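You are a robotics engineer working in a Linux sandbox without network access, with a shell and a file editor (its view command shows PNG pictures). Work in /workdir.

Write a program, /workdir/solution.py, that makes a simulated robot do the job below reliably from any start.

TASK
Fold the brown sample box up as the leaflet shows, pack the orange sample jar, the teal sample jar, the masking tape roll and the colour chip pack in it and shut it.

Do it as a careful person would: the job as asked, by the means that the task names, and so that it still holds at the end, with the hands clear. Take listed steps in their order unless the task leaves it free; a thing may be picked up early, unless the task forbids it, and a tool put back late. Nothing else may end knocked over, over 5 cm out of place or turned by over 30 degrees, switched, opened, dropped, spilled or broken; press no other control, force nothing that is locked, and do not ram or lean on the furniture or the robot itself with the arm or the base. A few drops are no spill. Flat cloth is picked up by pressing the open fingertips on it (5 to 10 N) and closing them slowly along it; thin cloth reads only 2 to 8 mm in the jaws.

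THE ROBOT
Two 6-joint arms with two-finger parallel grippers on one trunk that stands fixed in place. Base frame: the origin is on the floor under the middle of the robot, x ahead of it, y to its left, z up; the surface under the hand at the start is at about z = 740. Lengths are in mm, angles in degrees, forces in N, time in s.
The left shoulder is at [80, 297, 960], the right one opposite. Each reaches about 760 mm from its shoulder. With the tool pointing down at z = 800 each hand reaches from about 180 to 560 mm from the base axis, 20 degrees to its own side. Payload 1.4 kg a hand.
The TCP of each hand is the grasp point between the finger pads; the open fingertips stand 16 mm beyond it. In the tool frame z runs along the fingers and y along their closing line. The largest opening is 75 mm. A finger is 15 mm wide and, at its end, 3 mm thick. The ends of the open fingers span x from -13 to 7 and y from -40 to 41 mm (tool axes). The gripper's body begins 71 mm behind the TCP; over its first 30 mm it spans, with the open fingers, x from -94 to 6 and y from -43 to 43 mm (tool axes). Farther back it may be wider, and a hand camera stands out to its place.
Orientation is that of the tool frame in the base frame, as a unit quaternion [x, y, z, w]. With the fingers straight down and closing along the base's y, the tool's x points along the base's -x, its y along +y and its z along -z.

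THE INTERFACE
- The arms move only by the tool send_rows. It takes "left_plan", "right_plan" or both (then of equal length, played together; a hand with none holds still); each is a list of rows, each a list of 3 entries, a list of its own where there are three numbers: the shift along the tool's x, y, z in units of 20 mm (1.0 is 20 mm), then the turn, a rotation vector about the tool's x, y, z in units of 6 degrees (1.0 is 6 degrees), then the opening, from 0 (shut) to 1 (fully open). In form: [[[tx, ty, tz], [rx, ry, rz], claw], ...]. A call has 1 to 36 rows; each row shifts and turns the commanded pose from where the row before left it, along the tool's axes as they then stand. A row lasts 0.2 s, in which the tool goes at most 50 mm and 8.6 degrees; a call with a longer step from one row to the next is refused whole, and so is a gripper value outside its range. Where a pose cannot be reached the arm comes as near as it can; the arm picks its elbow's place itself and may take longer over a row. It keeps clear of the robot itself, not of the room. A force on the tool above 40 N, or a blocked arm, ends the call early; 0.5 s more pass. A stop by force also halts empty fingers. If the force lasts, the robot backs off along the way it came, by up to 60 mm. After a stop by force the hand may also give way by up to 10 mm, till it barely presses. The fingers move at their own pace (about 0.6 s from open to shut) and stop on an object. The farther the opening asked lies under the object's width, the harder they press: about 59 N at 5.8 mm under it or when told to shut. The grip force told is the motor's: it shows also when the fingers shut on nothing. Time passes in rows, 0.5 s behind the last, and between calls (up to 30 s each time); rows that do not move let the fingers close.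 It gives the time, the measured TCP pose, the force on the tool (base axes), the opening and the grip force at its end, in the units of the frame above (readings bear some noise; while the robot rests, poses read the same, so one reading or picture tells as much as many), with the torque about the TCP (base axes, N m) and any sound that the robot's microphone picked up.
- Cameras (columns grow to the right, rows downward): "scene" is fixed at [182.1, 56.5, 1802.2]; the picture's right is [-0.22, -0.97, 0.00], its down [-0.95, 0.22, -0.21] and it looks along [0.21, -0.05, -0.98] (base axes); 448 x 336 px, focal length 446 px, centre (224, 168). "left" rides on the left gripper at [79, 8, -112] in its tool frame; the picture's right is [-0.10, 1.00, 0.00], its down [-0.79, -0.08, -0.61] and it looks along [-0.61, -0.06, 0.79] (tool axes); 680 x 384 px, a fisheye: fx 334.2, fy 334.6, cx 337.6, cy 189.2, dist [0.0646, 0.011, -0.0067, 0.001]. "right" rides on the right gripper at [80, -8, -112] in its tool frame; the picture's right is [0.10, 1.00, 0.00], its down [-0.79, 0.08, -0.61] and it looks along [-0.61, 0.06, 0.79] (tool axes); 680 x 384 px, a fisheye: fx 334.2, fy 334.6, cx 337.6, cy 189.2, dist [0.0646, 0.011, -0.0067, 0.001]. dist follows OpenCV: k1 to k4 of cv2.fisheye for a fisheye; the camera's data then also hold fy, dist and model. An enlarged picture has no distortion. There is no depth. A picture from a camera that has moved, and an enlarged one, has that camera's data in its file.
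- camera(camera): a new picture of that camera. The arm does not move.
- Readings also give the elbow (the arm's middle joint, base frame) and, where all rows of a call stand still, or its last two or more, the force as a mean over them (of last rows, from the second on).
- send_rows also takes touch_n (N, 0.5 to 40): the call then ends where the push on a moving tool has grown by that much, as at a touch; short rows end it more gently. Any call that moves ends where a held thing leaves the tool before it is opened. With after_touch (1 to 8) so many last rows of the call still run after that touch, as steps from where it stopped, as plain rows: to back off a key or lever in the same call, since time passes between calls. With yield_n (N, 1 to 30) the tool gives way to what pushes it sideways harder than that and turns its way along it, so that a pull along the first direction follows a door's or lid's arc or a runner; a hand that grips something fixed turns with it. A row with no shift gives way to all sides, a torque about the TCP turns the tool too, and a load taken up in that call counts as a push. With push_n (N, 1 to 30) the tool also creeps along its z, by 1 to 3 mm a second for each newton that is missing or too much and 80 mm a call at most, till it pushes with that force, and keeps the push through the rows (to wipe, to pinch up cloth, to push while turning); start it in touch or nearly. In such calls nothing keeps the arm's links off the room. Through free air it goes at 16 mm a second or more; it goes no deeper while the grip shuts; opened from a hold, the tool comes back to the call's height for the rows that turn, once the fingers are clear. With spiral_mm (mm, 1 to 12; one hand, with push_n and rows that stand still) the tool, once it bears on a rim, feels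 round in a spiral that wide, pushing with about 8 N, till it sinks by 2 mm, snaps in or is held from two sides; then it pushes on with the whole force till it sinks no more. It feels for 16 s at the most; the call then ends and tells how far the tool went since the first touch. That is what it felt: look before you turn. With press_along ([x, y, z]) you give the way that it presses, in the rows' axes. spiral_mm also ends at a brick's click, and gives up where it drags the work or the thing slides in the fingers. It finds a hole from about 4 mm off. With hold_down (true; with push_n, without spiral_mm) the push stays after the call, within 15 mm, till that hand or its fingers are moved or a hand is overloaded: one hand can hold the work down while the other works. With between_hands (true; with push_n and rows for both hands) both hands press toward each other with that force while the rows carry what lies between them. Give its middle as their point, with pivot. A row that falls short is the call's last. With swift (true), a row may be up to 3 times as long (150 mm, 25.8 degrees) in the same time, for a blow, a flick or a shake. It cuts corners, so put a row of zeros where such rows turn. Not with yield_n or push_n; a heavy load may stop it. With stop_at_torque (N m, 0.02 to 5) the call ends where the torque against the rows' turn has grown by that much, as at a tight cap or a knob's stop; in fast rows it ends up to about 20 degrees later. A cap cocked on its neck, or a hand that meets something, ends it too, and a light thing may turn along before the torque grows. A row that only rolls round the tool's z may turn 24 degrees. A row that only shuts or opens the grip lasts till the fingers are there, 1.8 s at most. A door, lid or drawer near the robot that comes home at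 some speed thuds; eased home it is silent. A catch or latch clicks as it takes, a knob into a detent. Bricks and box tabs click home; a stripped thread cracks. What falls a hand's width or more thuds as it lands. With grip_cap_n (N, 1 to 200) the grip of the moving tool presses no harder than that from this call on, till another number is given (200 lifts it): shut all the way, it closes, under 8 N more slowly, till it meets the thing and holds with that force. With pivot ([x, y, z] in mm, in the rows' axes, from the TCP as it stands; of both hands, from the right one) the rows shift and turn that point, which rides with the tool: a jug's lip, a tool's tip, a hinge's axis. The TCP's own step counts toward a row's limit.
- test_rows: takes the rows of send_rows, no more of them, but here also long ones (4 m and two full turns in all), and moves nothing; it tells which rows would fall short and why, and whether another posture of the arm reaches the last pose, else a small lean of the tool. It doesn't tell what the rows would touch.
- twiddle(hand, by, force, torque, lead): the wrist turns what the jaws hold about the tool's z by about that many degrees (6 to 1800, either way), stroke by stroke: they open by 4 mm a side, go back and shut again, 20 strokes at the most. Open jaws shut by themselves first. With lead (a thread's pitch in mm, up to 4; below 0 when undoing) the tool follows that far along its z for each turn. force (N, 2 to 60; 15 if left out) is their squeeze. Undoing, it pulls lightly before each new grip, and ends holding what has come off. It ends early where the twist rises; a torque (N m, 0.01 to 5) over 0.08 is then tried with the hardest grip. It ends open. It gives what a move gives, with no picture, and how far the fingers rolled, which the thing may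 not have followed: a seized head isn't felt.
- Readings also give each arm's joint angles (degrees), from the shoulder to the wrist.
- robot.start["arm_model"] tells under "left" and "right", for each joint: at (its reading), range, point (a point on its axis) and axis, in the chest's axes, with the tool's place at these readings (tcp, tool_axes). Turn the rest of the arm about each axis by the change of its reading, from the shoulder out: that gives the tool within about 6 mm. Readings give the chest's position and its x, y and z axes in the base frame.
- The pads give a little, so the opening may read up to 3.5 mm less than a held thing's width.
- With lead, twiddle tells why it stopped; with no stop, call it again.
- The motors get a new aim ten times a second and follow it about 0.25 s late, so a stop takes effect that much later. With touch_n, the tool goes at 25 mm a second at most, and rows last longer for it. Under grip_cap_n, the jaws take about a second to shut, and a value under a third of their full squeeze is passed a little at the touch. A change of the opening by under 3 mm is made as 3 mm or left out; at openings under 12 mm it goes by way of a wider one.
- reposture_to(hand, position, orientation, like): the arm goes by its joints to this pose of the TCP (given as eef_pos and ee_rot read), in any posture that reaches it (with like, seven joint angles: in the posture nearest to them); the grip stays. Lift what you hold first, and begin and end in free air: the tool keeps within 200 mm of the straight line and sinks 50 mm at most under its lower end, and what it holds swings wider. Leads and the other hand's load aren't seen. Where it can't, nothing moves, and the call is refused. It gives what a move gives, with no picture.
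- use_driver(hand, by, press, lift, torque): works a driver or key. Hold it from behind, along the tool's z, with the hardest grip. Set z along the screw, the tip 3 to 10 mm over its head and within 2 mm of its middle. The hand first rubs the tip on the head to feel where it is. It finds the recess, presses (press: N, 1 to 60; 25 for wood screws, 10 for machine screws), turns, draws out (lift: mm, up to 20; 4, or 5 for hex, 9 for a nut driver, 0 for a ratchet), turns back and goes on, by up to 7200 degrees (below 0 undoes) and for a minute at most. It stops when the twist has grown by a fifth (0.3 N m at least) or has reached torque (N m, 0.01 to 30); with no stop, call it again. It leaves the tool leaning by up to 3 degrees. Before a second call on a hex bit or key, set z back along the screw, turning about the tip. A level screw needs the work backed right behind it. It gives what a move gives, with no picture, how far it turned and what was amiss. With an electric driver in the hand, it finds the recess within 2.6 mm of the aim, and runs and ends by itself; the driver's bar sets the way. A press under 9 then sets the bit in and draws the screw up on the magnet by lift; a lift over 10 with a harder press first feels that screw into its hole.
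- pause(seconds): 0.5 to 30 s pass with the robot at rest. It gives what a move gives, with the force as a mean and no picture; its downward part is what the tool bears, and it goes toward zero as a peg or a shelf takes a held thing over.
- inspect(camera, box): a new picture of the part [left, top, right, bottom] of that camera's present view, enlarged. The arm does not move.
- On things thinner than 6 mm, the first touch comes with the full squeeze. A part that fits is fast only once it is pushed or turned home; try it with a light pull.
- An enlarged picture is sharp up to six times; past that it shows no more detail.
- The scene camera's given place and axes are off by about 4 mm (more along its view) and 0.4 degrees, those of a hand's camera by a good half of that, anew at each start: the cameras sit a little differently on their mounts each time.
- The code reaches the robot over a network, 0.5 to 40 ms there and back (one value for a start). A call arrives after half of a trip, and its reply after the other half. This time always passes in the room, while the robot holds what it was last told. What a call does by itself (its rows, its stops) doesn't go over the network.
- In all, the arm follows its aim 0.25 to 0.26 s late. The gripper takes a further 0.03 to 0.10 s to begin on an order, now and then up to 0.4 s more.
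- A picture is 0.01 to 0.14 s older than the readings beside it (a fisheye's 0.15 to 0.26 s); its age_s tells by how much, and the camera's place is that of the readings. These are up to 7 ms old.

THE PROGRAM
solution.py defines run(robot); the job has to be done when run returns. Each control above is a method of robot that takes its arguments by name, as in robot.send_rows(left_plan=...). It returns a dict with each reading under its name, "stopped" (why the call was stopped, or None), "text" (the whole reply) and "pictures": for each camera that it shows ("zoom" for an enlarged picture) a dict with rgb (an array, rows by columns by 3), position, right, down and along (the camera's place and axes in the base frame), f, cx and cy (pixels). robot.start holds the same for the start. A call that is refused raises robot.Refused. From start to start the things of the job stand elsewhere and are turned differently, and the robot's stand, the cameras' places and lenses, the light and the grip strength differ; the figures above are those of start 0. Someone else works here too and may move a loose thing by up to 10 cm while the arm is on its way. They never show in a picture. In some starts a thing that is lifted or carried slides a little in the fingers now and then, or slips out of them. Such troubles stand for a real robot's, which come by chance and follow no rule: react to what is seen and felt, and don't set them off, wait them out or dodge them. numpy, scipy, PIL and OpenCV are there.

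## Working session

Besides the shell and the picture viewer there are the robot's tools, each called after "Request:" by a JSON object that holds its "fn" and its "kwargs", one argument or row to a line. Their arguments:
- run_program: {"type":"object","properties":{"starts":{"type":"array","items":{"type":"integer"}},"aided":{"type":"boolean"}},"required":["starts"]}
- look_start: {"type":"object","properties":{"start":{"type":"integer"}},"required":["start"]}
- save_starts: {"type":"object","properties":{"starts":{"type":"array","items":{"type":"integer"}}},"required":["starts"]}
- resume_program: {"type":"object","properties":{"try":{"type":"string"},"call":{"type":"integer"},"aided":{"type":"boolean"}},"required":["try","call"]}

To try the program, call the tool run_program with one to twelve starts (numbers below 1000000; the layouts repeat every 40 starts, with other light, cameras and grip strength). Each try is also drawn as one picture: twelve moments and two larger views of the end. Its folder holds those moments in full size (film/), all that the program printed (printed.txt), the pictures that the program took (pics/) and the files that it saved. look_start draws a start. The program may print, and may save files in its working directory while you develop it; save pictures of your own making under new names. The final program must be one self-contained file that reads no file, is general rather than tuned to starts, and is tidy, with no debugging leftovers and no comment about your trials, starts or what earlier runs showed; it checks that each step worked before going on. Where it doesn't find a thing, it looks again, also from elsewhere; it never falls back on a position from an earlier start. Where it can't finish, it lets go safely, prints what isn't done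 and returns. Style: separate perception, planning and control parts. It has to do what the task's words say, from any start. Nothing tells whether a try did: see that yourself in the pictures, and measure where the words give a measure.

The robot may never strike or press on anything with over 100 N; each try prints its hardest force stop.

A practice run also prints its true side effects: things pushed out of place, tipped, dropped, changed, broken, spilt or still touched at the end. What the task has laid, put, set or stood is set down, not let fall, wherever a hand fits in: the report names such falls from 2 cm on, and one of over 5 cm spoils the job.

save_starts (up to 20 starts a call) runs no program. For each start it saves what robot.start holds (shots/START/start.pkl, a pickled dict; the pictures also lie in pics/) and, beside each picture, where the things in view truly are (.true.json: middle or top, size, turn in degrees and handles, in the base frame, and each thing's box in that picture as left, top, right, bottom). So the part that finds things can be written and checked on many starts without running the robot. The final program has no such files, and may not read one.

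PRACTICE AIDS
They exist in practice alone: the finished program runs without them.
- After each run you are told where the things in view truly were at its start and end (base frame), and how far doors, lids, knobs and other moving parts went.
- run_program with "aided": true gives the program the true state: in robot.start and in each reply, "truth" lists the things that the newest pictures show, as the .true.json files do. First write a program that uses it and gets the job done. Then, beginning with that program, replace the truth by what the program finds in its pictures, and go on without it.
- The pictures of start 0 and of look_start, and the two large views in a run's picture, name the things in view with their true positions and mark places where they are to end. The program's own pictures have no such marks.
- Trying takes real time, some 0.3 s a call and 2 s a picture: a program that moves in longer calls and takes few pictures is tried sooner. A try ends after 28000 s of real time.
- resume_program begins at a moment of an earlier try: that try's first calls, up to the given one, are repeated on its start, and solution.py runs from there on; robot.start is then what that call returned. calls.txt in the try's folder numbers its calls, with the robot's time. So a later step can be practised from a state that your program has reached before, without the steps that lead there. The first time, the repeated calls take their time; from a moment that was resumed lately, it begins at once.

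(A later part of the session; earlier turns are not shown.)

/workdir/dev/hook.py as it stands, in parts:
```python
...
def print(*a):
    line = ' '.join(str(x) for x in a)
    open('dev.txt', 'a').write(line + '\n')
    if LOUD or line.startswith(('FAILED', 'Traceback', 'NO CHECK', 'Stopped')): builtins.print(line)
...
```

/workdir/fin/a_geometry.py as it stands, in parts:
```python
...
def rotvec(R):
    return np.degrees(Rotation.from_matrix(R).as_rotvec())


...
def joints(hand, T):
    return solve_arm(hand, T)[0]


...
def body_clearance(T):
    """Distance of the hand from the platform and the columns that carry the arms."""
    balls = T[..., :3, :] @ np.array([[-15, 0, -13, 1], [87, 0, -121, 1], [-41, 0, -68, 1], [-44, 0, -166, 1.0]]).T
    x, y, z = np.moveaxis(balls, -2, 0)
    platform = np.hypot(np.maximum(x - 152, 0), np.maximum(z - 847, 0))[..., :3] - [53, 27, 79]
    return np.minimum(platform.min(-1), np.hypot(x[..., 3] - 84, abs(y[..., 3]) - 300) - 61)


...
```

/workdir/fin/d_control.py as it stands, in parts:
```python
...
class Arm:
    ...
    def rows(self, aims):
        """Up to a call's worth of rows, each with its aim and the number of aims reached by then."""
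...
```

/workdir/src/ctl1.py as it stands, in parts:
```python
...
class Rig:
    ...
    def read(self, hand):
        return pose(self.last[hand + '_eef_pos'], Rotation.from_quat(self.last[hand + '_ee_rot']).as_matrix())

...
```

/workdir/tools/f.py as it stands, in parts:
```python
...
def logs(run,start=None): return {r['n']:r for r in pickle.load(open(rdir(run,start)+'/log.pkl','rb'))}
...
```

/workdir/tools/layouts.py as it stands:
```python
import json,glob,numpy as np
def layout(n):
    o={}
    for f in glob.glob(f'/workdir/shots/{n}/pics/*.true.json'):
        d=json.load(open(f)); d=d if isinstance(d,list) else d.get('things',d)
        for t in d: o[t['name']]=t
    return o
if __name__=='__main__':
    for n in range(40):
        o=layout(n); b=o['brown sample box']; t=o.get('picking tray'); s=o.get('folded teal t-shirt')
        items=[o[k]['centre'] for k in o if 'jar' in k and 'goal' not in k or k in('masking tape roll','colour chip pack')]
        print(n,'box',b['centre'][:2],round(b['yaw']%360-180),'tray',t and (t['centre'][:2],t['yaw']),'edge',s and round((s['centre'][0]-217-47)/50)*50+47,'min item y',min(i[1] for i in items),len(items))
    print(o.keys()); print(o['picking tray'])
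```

```bash
cd /workdir && cat > tmp/q.py <<'E'
exec(open('/workdir/tools/f.py').read())
np.set_printoptions(precision=2)
for s in (4,8,2):
    L=logs('064',s); ns=sorted(L); rows=[]
    # NB: logged aim is that before the call; the aim after call n is logged at n+1
    for n in ns[1:-1]:
        if L[n]['control']!='send_rows' or 'stopped' in L[n]['text'].split('stops so')[0]: continue
        a,b,c=L[n-1]['arms']['right'],L[n]['arms']['right'],L[n+1]['arms']['right']
        if b['wrench'].any() or b['width']<30 or b['at'][2,3]<762: continue
        q0,q1,qa=joints('right',a['read']),joints('right',b['read']),joints('right',c['aim']); qa0=joints('right',b['aim'])
        rows.append(np.r_[n,q1-q0,qa-q1,qa-qa0,q1])
    R=np.array(rows); print('start',s,len(R))
    for j in range(6):
        d,lag,da=R[:,1+j],R[:,7+j],R[:,13+j]; small=abs(R[:,13:19]).max(1)<4
        o=''
        for sg in (1,-1):
            m=small&(sg*d>0.06); o+='  small%+d n%2d lag %s'%(sg,m.sum(),np.percentile(lag[m],[10,50,90]) if m.any() else '')
        m=small&(abs(d)<0.03); o+='  stuck %s'%np.percentile(lag[m],[0,100])
        m=~small; o+='  big |lag| %s'%np.percentile(abs(lag[m]),[10,50,90])
        print(j+1,o)
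L=logs('064',8)
for n in (151,153,154,155,159,161,167):
    x=L[n]['arms']['right']; A=L[n+1]['arms']['right']['aim']; print(n,joints('right',x['read']),joints('right',A),A[:3,3],A[:3,0],body_clearance(A))
for s,ns in ((8,range(26,37)),):
  L=logs('064',s)
  for n in ns:
    x=L[n]['arms']['right']; print(n,x['at'][:3,3],x['goal'][:3,3],rotvec(x['at'][:3,:3]@x['goal'][:3,:3].T),x['force'],x['wrench'],joints('right',x['read'])[5])
E
python3 tmp/q.py
```

```text
start 4 104
1   small+1 n 9 lag [-0.21 -0.12  0.29]  small-1 n19 lag [-0.35 -0.13  0.18]  stuck [-0.34  0.29]  big |lag| [0.03 0.24 0.58]
2   small+1 n 7 lag [-0.72  0.28  1.33]  small-1 n13 lag [-1.55 -0.92  0.23]  stuck [-1.45  1.66]  big |lag| [0.37 1.03 1.62]
3   small+1 n12 lag [-1.34 -0.08  0.63]  small-1 n26 lag [-1.74 -1.33 -0.31]  stuck [-1.49  0.62]  big |lag| [0.35 0.66 1.94]
4   small+1 n23 lag [0.28 1.83 2.24]  small-1 n16 lag [-0.59  0.59  1.89]  stuck [-0.02  1.96]  big |lag| [0.48 0.8  2.39]
5   small+1 n14 lag [-0.81  0.15  0.58]  small-1 n14 lag [-1.02 -0.73 -0.07]  stuck [-0.8   0.53]  big |lag| [0.04 0.47 0.85]
6   small+1 n10 lag [-0.45 -0.1   0.62]  small-1 n24 lag [-0.96 -0.66 -0.28]  stuck [-0.82  0.63]  big |lag| [0.28 0.62 0.83]
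start 8 147
1   small+1 n 7 lag [-0.39 -0.16  0.16]  small-1 n15 lag [-0.52 -0.21  0.15]  stuck [-0.69  0.32]  big |lag| [0.04 0.17 0.56]
2   small+1 n 8 lag [-0.18  1.21  1.63]  small-1 n25 lag [-3.51 -1.04  0.21]  stuck [-1.9   1.17]  big |lag| [0.34 0.94 1.67]
3   small+1 n16 lag [-0.46  1.03  2.71]  small-1 n29 lag [-1.04 -0.53  1.43]  stuck [-1.14  0.56]  big |lag| [0.15 0.85 2.23]
4   small+1 n20 lag [-2.15  0.8   1.24]  small-1 n30 lag [-3.16 -0.58  0.96]  stuck [-0.76  1.3 ]  big |lag| [0.23 0.98 3.18]
5   small+1 n11 lag [-0.57  0.3   0.52]  small-1 n16 lag [-1.13 -0.63  0.4 ]  stuck [-0.73  0.57]  big |lag| [0.18 0.57 1.08]
6   small+1 n18 lag [-0.43  0.56  0.73]  small-1 n24 lag [-0.73 -0.53  0.54]  stuck [-0.95  0.54]  big |lag| [0.14 0.57 1.07]
start 2 101
1   small+1 n11 lag [-1.06 -0.68 -0.52]  small-1 n24 lag [-1.55 -1.16  0.01]  stuck [-0.39  0.1 ]  big |lag| [0.11 0.43 1.26]
2   small+1 n11 lag [-1.13  0.66  1.27]  small-1 n21 lag [-2.39 -2.02 -1.24]  stuck [-1.65  0.9 ]  big |lag| [0.41 1.24 1.88]
3   small+1 n12 lag [-0.18  0.65  2.08]  small-1 n19 lag [-1.08 -0.64  0.3 ]  stuck [-0.7   0.66]  big |lag| [0.16 0.74 1.09]
4   small+1 n20 lag [-0.28  0.3   0.53]  small-1 n19 lag [-0.94 -0.61  0.27]  stuck [-0.44  0.67]  big |lag| [0.36 0.78 1.44]
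5   small+1 n13 lag [-0.72  0.28  0.51]  small-1 n14 lag [-0.68 -0.24  0.31]  stuck [-0.81  0.5 ]  big |lag| [0.21 0.58 0.84]
6   small+1 n21 lag [-0.31  0.83  1.34]  small-1 n 8 lag [-0.51 -0.17  0.66]  stuck [-0.65  1.16]  big |lag| [0.25 0.66 1.19]
151 [-1.7  43.95 76.51 72.4  90.06  0.15] [-2.15 42.64 78.99 70.37 89.   -0.78] [ 405.78 -310.66  850.92] [-0.98  0.02  0.21] 212.21586609051
153 [ -0.8   11.34 146.43  23.84  89.1   66.5 ] [ -0.72  12.72 148.22  18.73  87.57  66.95] [ 259.53 -255.    767.  ] [-0.38  0.92  0.04] 43.69507846390826
154 [ -0.96  11.64 147.15  19.86  88.28  65.65] [ -1.09  13.11 149.37  14.17  86.59  65.65] [ 267.51 -254.02  763.28] [-0.4   0.92  0.03] 48.76295449915642
155 [ -0.98  11.67 147.13  22.26  88.25  65.59] [ -1.09  12.72 148.22  18.73  87.57  65.65] [ 258.89 -256.67  766.97] [-0.4   0.92  0.04] 43.65535885558489
159 [ -1.09  13.91 148.07  20.98  88.24  66.5 ] [ -0.88  14.5  148.91  16.96  87.11  67.51] [ 255.93 -254.03  760.  ] [-0.37  0.93  0.05] 40.39747042141613
161 [ -1.04  14.55 147.76  20.05  91.35  66.05] [ -0.92  17.77 150.19  16.2   93.97  66.03] [ 235.36 -274.21  743.57] [-0.4   0.92 -0.03] 25.55394419510924
167 [ 13.8  -23.9  137.86  53.37  90.09  15.29] [ 17.83 -33.41 142.64  51.88  90.61   0.88] [ 214.45 -251.47  914.73] [-0.91 -0.28 -0.32] 58.294815571198484
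26 [ 382.41 -209.79  821.69] [ 384.71 -210.17  824.  ] [-0.31  0.48  0.58] [-0.5, 1.4, 1.8] [0. 0. 0. 0. 0. 0.] -6.757232057603367
27 [ 383.41 -210.39  822.2 ] [ 384.71 -210.17  824.  ] [-0.26  0.25  0.11] [0.8, 0.7, -1.2] [0. 0. 0. 0. 0. 0.] -6.459634999074011
28 [ 383.51 -211.19  822.29] [ 384.71 -210.17  824.  ] [-0.15  0.28 -0.  ] [-0.6, 0.0, -2.8] [0. 0. 0. 0. 0. 0.] -6.5315273209104525
29 [ 385.32 -210.78  824.3 ] [ 384.71 -210.17  824.  ] [-0.13  0.16 -0.12] [0.8, 0.7, -2.2] [0. 0. 0. 0. 0. 0.] -6.442369222147841
30 [ 385.22 -210.48  824.3 ] [ 384.71 -210.17  824.  ] [-0.13  0.16 -0.01] [0.9, 0.2, -3.0] [0. 0. 0. 0. 0. 0.] -6.4941099031523715
31 [ 380.7  -210.91  764.44] [ 384.71 -210.17  763.  ] [-0.22  0.61  0.  ] [0.3, -0.2, 1.5] [0. 0. 0. 0. 0. 0.] -6.389255800000757
32 [ 385.61 -210.28  761.02] [ 384.71 -210.17  763.  ] [ 0.05 -0.15 -0.01] [-3.9, -0.7, 1.4] [0. 0. 0. 0. 0. 0.] -6.516716489607467
33 [ 384.01 -210.39  761.89] [ 384.71 -210.17  763.  ] [-0.13  0.16 -0.01] [1.0, 0.7, -1.9] [0. 0. 0. 0. 0. 0.] -6.430951760088096
34 [ 384.22 -210.58  758.32] [ 384.71 -210.17  759.  ] [-0.11  0.05 -0.01] [1.0, 0.5, 10.8] [ -0.  -0. -14.   0.   0.   0.] -6.462922163376099
35 [ 391.58 -209.93  757.87] [ 390. -210.  759.] [-0.51  0.4   0.12] [-5.1, -0.3, 11.9] [   4.21    0.13  -14.      2.1   -67.3  -140.44] 3.3234325577134403
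36 [ 393.37 -208.82  821.93] [ 390. -210.  824.] [-0.18 -0.61 -0.13] [0.3, 0.9, -1.8] [0. 0. 0. 0. 0. 0.] 3.6039952403487043
```

```bash
cd /workdir && ls -la fin dev tools exp | head -120 && wc -l fin/*.py
```

```text
dev:
total 16
drwxr-xr-x  2 agent agent 4096 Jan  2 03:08 .
drwxr-xr-x 13 agent agent 4096 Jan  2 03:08 ..
-rw-r--r--  1 agent agent 7103 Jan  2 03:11 hook.py

exp:
total 248
drwxr-xr-x  2 agent agent  4096 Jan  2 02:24 .
drwxr-xr-x 13 agent agent  4096 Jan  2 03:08 ..
-rw-r--r--  1 agent agent  1385 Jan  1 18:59 e1.py
-rw-r--r--  1 agent agent   329 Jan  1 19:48 e10.py
-rw-r--r--  1 agent agent   385 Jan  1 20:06 e11.py
-rw-r--r--  1 agent agent   387 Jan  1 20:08 e12.py
-rw-r--r--  1 agent agent   318 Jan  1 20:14 e13.py
-rw-r--r--  1 agent agent   230 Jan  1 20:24 e14.py
-rw-r--r--  1 agent agent   845 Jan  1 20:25 e15.py
-rw-r--r--  1 agent agent  1074 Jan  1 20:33 e16.py
-rw-r--r--  1 agent agent   229 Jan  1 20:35 e17.py
-rw-r--r--  1 agent agent  1382 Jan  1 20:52 e18.py
-rw-r--r--  1 agent agent   519 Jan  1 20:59 e19.py
-rw-r--r--  1 agent agent  1642 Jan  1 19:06 e2.py
-rw-r--r--  1 agent agent   632 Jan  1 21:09 e20.py
-rw-r--r--  1 agent agent   588 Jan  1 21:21 e21.py
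-rw-r--r--  1 agent agent   689 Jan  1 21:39 e22.py
-rw-r--r--  1 agent agent   234 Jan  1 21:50 e23.py
-rw-r--r--  1 agent agent  2556 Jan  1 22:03 e24.py
-rw-r--r--  1 agent agent   765 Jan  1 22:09 e25.py
-rw-r--r--  1 agent agent  1275 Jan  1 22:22 e26.py
-rw-r--r--  1 agent agent  1229 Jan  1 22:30 e27.py
-rw-r--r--  1 agent agent   180 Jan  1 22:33 e28.py
-rw-r--r--  1 agent agent  2268 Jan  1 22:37 e29.py
-rw-r--r--  1 agent agent  2014 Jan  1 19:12 e3.py
-rw-r--r--  1 agent agent   443 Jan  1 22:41 e30.py
-rw-r--r--  1 agent agent   656 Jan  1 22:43 e31.py
-rw-r--r--  1 agent agent   769 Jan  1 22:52 e32.py
-rw-r--r--  1 agent agent   191 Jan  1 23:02 e33.py
-rw-r--r--  1 agent agent  1223 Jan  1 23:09 e34.py
-rw-r--r--  1 agent agent  2162 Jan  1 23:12 e35.py
-rw-r--r--  1 agent agent   952 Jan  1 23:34 e36.py
-rw-r--r--  1 agent agent   928 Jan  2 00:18 e37.py
-rw-r--r--  1 agent agent   620 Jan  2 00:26 e38.py
-rw-r--r--  1 agent agent  1019 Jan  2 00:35 e39.py
-rw-r--r--  1 agent agent  1145 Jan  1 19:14 e4.py
-rw-r--r--  1 agent agent  1114 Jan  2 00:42 e40.py
-rw-r--r--  1 agent agent  1544 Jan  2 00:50 e41.py
-rw-r--r--  1 agent agent  1009 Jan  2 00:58 e42.py
-rw-r--r--  1 agent agent  1326 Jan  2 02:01 e43.py
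-rw-r--r--  1 agent agent  1363 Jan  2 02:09 e44.py
-rw-r--r--  1 agent agent  1487 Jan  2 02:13 e45.py
-rw-r--r--  1 agent agent   699 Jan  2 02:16 e46.py
-rw-r--r--  1 agent agent  1056 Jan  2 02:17 e47.py
-rw-r--r--  1 agent agent   580 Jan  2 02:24 e48.py
-rw-r--r--  1 agent agent  1183 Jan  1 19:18 e5.py
-rw-r--r--  1 agent agent   990 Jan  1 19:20 e6.py
-rw-r--r--  1 agent agent  1395 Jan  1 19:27 e7.py
-rw-r--r--  1 agent agent   769 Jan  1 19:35 e8.py
-rw-r--r--  1 agent agent   563 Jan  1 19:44 e9.py
-rw-r--r--  1 agent agent  2697 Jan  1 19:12 flatfit.py
-rw-r--r--  1 agent agent  1954 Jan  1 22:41 front.py
-rw-r--r--  1 agent agent  1077 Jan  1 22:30 hoist.py
-rw-r--r--  1 agent agent  4487 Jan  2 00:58 lid.py
-rw-r--r--  1 agent agent  1637 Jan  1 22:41 over.py
-rw-r--r--  1 agent agent   842 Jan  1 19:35 pinch.py
-rw-r--r--  1 agent agent 10317 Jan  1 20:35 pinch2.py
-rw-r--r--  1 agent agent   900 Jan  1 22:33 press.py
-rw-r--r--  1 agent agent  2537 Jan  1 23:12 turn.py

fin:
total 84
drwxr-xr-x  2 agent agent  4096 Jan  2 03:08 .
drwxr-xr-x 13 agent agent  4096 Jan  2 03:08 ..
-rw-r--r--  1 agent agent  5503 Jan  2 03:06 a_geometry.py
-rw-r--r--  1 agent agent  4398 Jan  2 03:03 b_model.py
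-rw-r--r--  1 agent agent 18588 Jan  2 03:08 c_vision.py
-rw-r--r--  1 agent agent  7566 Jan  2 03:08 d_control.py
-rw-r--r--  1 agent agent 20465 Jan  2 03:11 e_planning.py
-rw-r--r--  1 agent agent 10258 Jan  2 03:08 f_job.py

tools:
total 112
drwxr-xr-x  2 agent agent 4096 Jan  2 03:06 .
drwxr-xr-x 13 agent agent 4096 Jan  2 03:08 ..
-rw-r--r--  1 agent agent 1055 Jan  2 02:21 body.py
-rw-r--r--  1 agent agent 1400 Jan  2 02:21 body2.py
-rw-r--r--  1 agent agent 3484 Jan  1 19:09 cal1.py
-rw-r--r--  1 agent agent 2138 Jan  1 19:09 cal2.py
-rw-r--r--  1 agent agent 1608 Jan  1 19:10 cal3.py
-rw-r--r--  1 agent agent  641 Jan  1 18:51 cat.py
-rw-r--r--  1 agent agent 1905 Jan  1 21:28 clear.py
-rw-r--r--  1 agent agent 1447 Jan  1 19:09 dev.py
-rw-r--r--  1 agent agent 1959 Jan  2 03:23 f.py
-rw-r--r--  1 agent agent 1203 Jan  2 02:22 feas.py
-rw-r--r--  1 agent agent  417 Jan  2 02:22 feas2.py
-rw-r--r--  1 agent agent  623 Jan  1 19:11 kp.py
-rw-r--r--  1 agent agent  898 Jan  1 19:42 kp2.py
-rw-r--r--  1 agent agent  565 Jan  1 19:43 kp3.py
-rw-r--r--  1 agent agent  770 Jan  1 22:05 layouts.py
-rw-r--r--  1 agent agent  956 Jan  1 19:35 reach.py
-rw-r--r--  1 agent agent 1245 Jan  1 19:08 rect.py
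-rw-r--r--  1 agent agent  543 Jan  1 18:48 sheet.py
-rw-r--r--  1 agent agent 1047 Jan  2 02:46 t1.py
-rw-r--r--  1 agent agent  890 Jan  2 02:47 t2.py
-rw-r--r--  1 agent agent  563 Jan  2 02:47 t3.py
-rw-r--r--  1 agent agent 1575 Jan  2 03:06 t4.py
-rw-r--r--  1 agent agent  832 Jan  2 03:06 t5.py
-rw-r--r--  1 agent agent  366 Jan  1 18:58 tk.py
-rw-r--r--  1 agent agent  852 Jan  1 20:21 tops.py
-rw-r--r--  1 agent agent 1534 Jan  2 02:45 v.py
  167 fin/a_geometry.py
  111 fin/b_model.py
  367 fin/c_vision.py
  170 fin/d_control.py
  377 fin/e_planning.py
  244 fin/f_job.py
 1436 total
```

```bash
cd /workdir && cat fin/a_geometry.py fin/b_model.py
```

```text
"""Folds a mailer box from its flat blank, packs four things from a tray into it and shuts it.

Lengths are in mm, angles in degrees, forces in N. The parts of this file: geometry, the model of
the box, perception, control of the arms, planning of hand poses, and the job itself.
"""
import copy
import functools
import itertools
import re

import cv2
import numpy as np
from scipy import ndimage
from scipy.optimize import least_squares
from scipy.spatial.transform import Rotation


class Failure(Exception):
    """A step of the job could not be done."""


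# ---------------------------------------------------------------- geometry

X, Y, Z = np.eye(3)
TABLE = 740.0
OPEN = 75.0
TIP = 16.0
SIDE = {'left': 1, 'right': -1}
LIMITS = np.array([[-148, 173], [-88, 118], [2, 175], [-88, 88], [2, 178], [-118, 118]], float)


def unit(v):
    v = np.asarray(v, float)
    return v / np.maximum(np.linalg.norm(v, axis=-1, keepdims=True), 1e-9)


def sin(degrees):
    return np.sin(np.radians(degrees))


def cos(degrees):
    return np.cos(np.radians(degrees))


def bearing(x, y):
    return np.degrees(np.arctan2(y, x))


def rot(axis, degrees):
    return cv2.Rodrigues(unit(axis) * np.radians(degrees))[0]


def rotvec(R):
    return np.degrees(Rotation.from_matrix(R).as_rotvec())


def pose(p=(0, 0, 0), R=None):
    T = np.eye(4)
    T[:3, 3] = p
    if R is not None:
        T[:3, :3] = R
    return T


def nudge(x):
    """Pose from three shifts and a rotation vector."""
    return pose(x[:3], cv2.Rodrigues(np.radians(np.array(x[3:6], float)))[0])


def inv(T):
    return pose(-T[:3, :3].T @ T[:3, 3], T[:3, :3].T)


def apply(T, points):
    return np.asarray(points, float) @ T[:3, :3].T + T[:3, 3]


def about(point, axis, degrees):
    R = rot(axis, degrees)
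    return pose(point - R @ point, R)


def axes(z, x):
    """Tool orientation whose fingers point along z and whose camera side faces x."""
    z = unit(z)
    x = unit(np.asarray(x, float) - np.dot(x, z) * z)
    return np.column_stack([x, np.cross(z, x), z])


DOWN = axes(-Z, -X)


def tip_pose(tip, R, y=0.0):
    """Tool pose that puts a fingertip, y along the closing line from the middle, at a point."""
    return pose(np.asarray(tip, float) - R @ np.array([0, y, TIP]), R)


def blend(A, B, s):
    R = A[:3, :3] @ cv2.Rodrigues(np.radians(s * rotvec(A[:3, :3].T @ B[:3, :3])))[0]
    return pose((1 - s) * A[:3, 3] + s * B[:3, 3], R)


def gap(A, B):
    return np.linalg.norm(A[:3, 3] - B[:3, 3]), np.linalg.norm(rotvec(A[:3, :3].T @ B[:3, :3]))


def solve_arm(hand, T):
    """Elbow-up joint angles for tool poses, and the length by which the arm could still stretch."""
    s = SIDE[hand]
    x, y, z, p = (np.moveaxis(T[..., :3, column], -1, 0) for column in range(4))
    w = p - 166.3 * z - 44 * x
    ahead, aside, up = w[0] - 60, w[1] - 300 * s, w[2] - 960
    yaw = np.arctan2(aside, ahead)
    radial = lambda v: np.cos(yaw) * v[0] + np.sin(yaw) * v[1]
    pitch = np.arctan2(radial(z), z[2]) % (2 * np.pi)
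    swing = np.arccos(np.clip(s * (np.sin(yaw) * z[0] - np.cos(yaw) * z[1]), -1, 1))
    square = lambda v: np.cos(pitch) * radial(v) - np.sin(pitch) * v[2]
    roll = s * np.arctan2(square(y), square(x))
    r, h = np.hypot(ahead, aside) - 20 - 74 * np.sin(pitch), up - 74 * np.cos(pitch)
    a, b, crank = 264.0, np.hypot(60, 245), np.arctan2(60, 245)
    d = np.hypot(r, h)
    bend = np.arccos(np.clip((d * d - a * a - b * b) / (2 * a * b), -1, 1))
    shoulder = np.arctan2(r, h) - np.arctan2(b * np.sin(bend), a + b * np.cos(bend))
    elbow = bend + crank
    return np.degrees(np.stack([-s * yaw, shoulder, elbow, pitch - shoulder - elbow, swing, roll], -1)), a + b - d


def joints(hand, T):
    return solve_arm(hand, T)[0]


def linkage(hand, q):
    """Tool pose for six joint angles, with a point on each joint's axis and that axis."""
    s = SIDE[hand]
    rest = np.array([[60, 300 * s, 960], [80, 300 * s, 960], [80, 300 * s, 1224], [20, 300 * s, 1469],
                     [20, 300 * s, 1543], [20, 300 * s, 1543]], float)
    T, points, directions = np.eye(4), [], []
    for point, axis, angle in zip(rest, (-s * Z, Y, Y, Y, -s * X, Y), q):
        points.append(apply(T, point))
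        directions.append(T[:3, :3] @ axis)
        T = T @ about(point, axis, angle)
    return T @ pose([64, 133.7 * s, 1543], axes(-s * Y, X)), np.array(points), np.array(directions)


def chain(hand, q):
    return linkage(hand, q)[0]


def joint_torques(hand, q, wrench):
    """Torques (N m) with which the tool exerts a force (N) and a moment about the TCP (N mm)."""
    T, points, directions = linkage(hand, q)
    return ((np.cross(T[:3, 3] - points, wrench[:3]) + wrench[3:]) * directions).sum(1) / 1000


def body_clearance(T):
    """Distance of the hand from the platform and the columns that carry the arms."""
    balls = T[..., :3, :] @ np.array([[-15, 0, -13, 1], [87, 0, -121, 1], [-41, 0, -68, 1], [-44, 0, -166, 1.0]]).T
    x, y, z = np.moveaxis(balls, -2, 0)
    platform = np.hypot(np.maximum(x - 152, 0), np.maximum(z - 847, 0))[..., :3] - [53, 27, 79]
    return np.minimum(platform.min(-1), np.hypot(x[..., 3] - 84, abs(y[..., 3]) - 300) - 61)


def room(hand, T, offset=0):
    """How far tool poses lie inside what the arm can do; negative where it cannot take them."""
    q, stretch = solve_arm(hand, T)
    free = np.minimum(q - offset - LIMITS[:, 0], LIMITS[:, 1] - q + offset).min(-1)
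    return np.minimum(np.minimum(stretch, free), (body_clearance(T) - 8) / 2)


# ---------------------------------------------------------------- model of the box
# The blank's frame: u across it, v toward the front wall, z = 0 in the middle of the card.
# Parts on the side of negative u, toward the robot, are called near.

CARD = 3.0


def mirrored(half):
    return half + [(-u, v) for u, v in half[::-1]]


def build_panels():
    """name -> (parent, point on the crease, crease axis, outline)."""
    panels = {
        'base': (None, None, None, mirrored([(91.5, -86.6), (91.5, 86.6)])),
        'front': ('base', (0, 86.6), X, mirrored([(91.5, 86.6), (93.3, 93), (93.3, 139.6)])),
        'top': ('front', (0, 139.6), X, mirrored([(89.3, 139.6), (89.0, 146.4)])),
        'inner': ('top', (0, 146.4), X, mirrored([(89.0, 146.4), (86.2, 198.2)])),
        'back': ('base', (0, -86.6), -X, mirrored([(91.8, -139.3), (91.8, -86.6)])),
        'lid': ('back', (0, -139.3), -X, mirrored([(88, -302.5), (88, -139.3)])),
        'flap': ('lid', (0, -302.5), -X, mirrored([(70.8, -348.2), (82.5, -302.5)])),
    }
    side = [(91.5, -84), (145, -84), (145, 84), (91.5, 84)]
    wing = [(87.1, -296.3), (132.2, -279.3), (132.2, -197), (124, -179.7), (114.8, -164.3), (105.8, -154.5),
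            (96.7, -148.3), (87.1, -146.7)]
    ear = [(95.2, 83.3), (143.3, 83.3), (143.3, 123.5), (133.4, 143.6), (95.2, 143.6)]
    for name, s in (('far', 1), ('near', -1)):
        panels[name] = ('base', (91.5 * s, 0), -s * Y, [(s * u, v) for u, v in side][::s])
        panels[name + ' wing'] = ('lid', (87.1 * s, 0), -s * Y, [(s * u, v) for u, v in wing][::s])
        for end, t in (('front', 1), ('back', -1)):
            panels[f'{name} {end} ear'] = (name, (0, 83.3 * t), t * X, [(s * u, t * v) for u, v in ear][::s * t])
    return panels


def panel_planes(outline):
    """Outward normals and offsets of the planes that bound a panel."""
    corners = np.c_[outline, np.zeros(len(outline))]
    normals = unit(np.cross(np.roll(corners, -1, 0) - corners, Z))
    return np.r_[normals, [Z, -Z]], np.r_[(normals * corners).sum(1), CARD / 2, CARD / 2]


PANELS = build_panels()
HINGES = list(PANELS)[1:]
PLANES = {name: panel_planes(panel[3]) for name, panel in PANELS.items()}


def lineage(name):
    """A panel and all that carry it."""
    return [name] + lineage(PANELS[name][0]) if name else []


def branch(name):
    """A panel and all that it carries."""
    return [other for other in PANELS if name in lineage(other)]


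def rest_angle(held):
    """Where a crease springs back to after it was held at an angle."""
    return 0.68 * (held - 16)


def box_pose(x, y, turn):
    return pose([x, y, TABLE + CARD / 2], rot(Z, turn))


class Box:
    """Where the blank lies and how far each crease is folded."""

    def __init__(self, B, angles=()):
        self.B, self.angles = B, {**dict.fromkeys(HINGES, 0.0), **dict(angles)}

    def changed(self, B=None, **angles):
        return Box(self.B if B is None else B, {**self.angles, **angles})

    @property
    def place(self):
        return self.B[0, 3], self.B[1, 3], bearing(*self.B[:2, 0])

    def at(self, u, v, z=0.0):
        return apply(self.B, [u, v, z])

    def poses(self):
        poses = {'base': self.B}
        for name in HINGES:
            parent, point, axis, _ = PANELS[name]
            poses[name] = poses[parent] @ about(np.array([*point, 0.0]), axis, self.angles[name])
        return poses

    def crease(self, name, along=0.0):
        parent, point, axis, _ = PANELS[name]
        P = self.poses()[parent]
        return apply(P, np.array([*point, 0.0]) + along * np.abs(axis)), P[:3, :3] @ axis

    def carried(self, name, T, **angles):
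        """Where a pose that rides on a panel goes when creases turn to new angles."""
        return self.changed(**angles).poses()[name] @ inv(self.poses()[name]) @ T

    def corners(self):
        return np.concatenate([apply(P, np.c_[PANELS[name][3], np.zeros(len(PANELS[name][3]))])
                               for name, P in self.poses().items()])

    def clearance(self, points, skip=()):
        """About how far the nearest of some points is from the card."""
        nearest = np.inf
        for name, P in self.poses().items():
            if name not in skip:
                normals, offsets = PLANES[name]
                nearest = min(nearest, (apply(inv(P), points) @ normals.T - offsets).max(-1).min())
        return nearest
```

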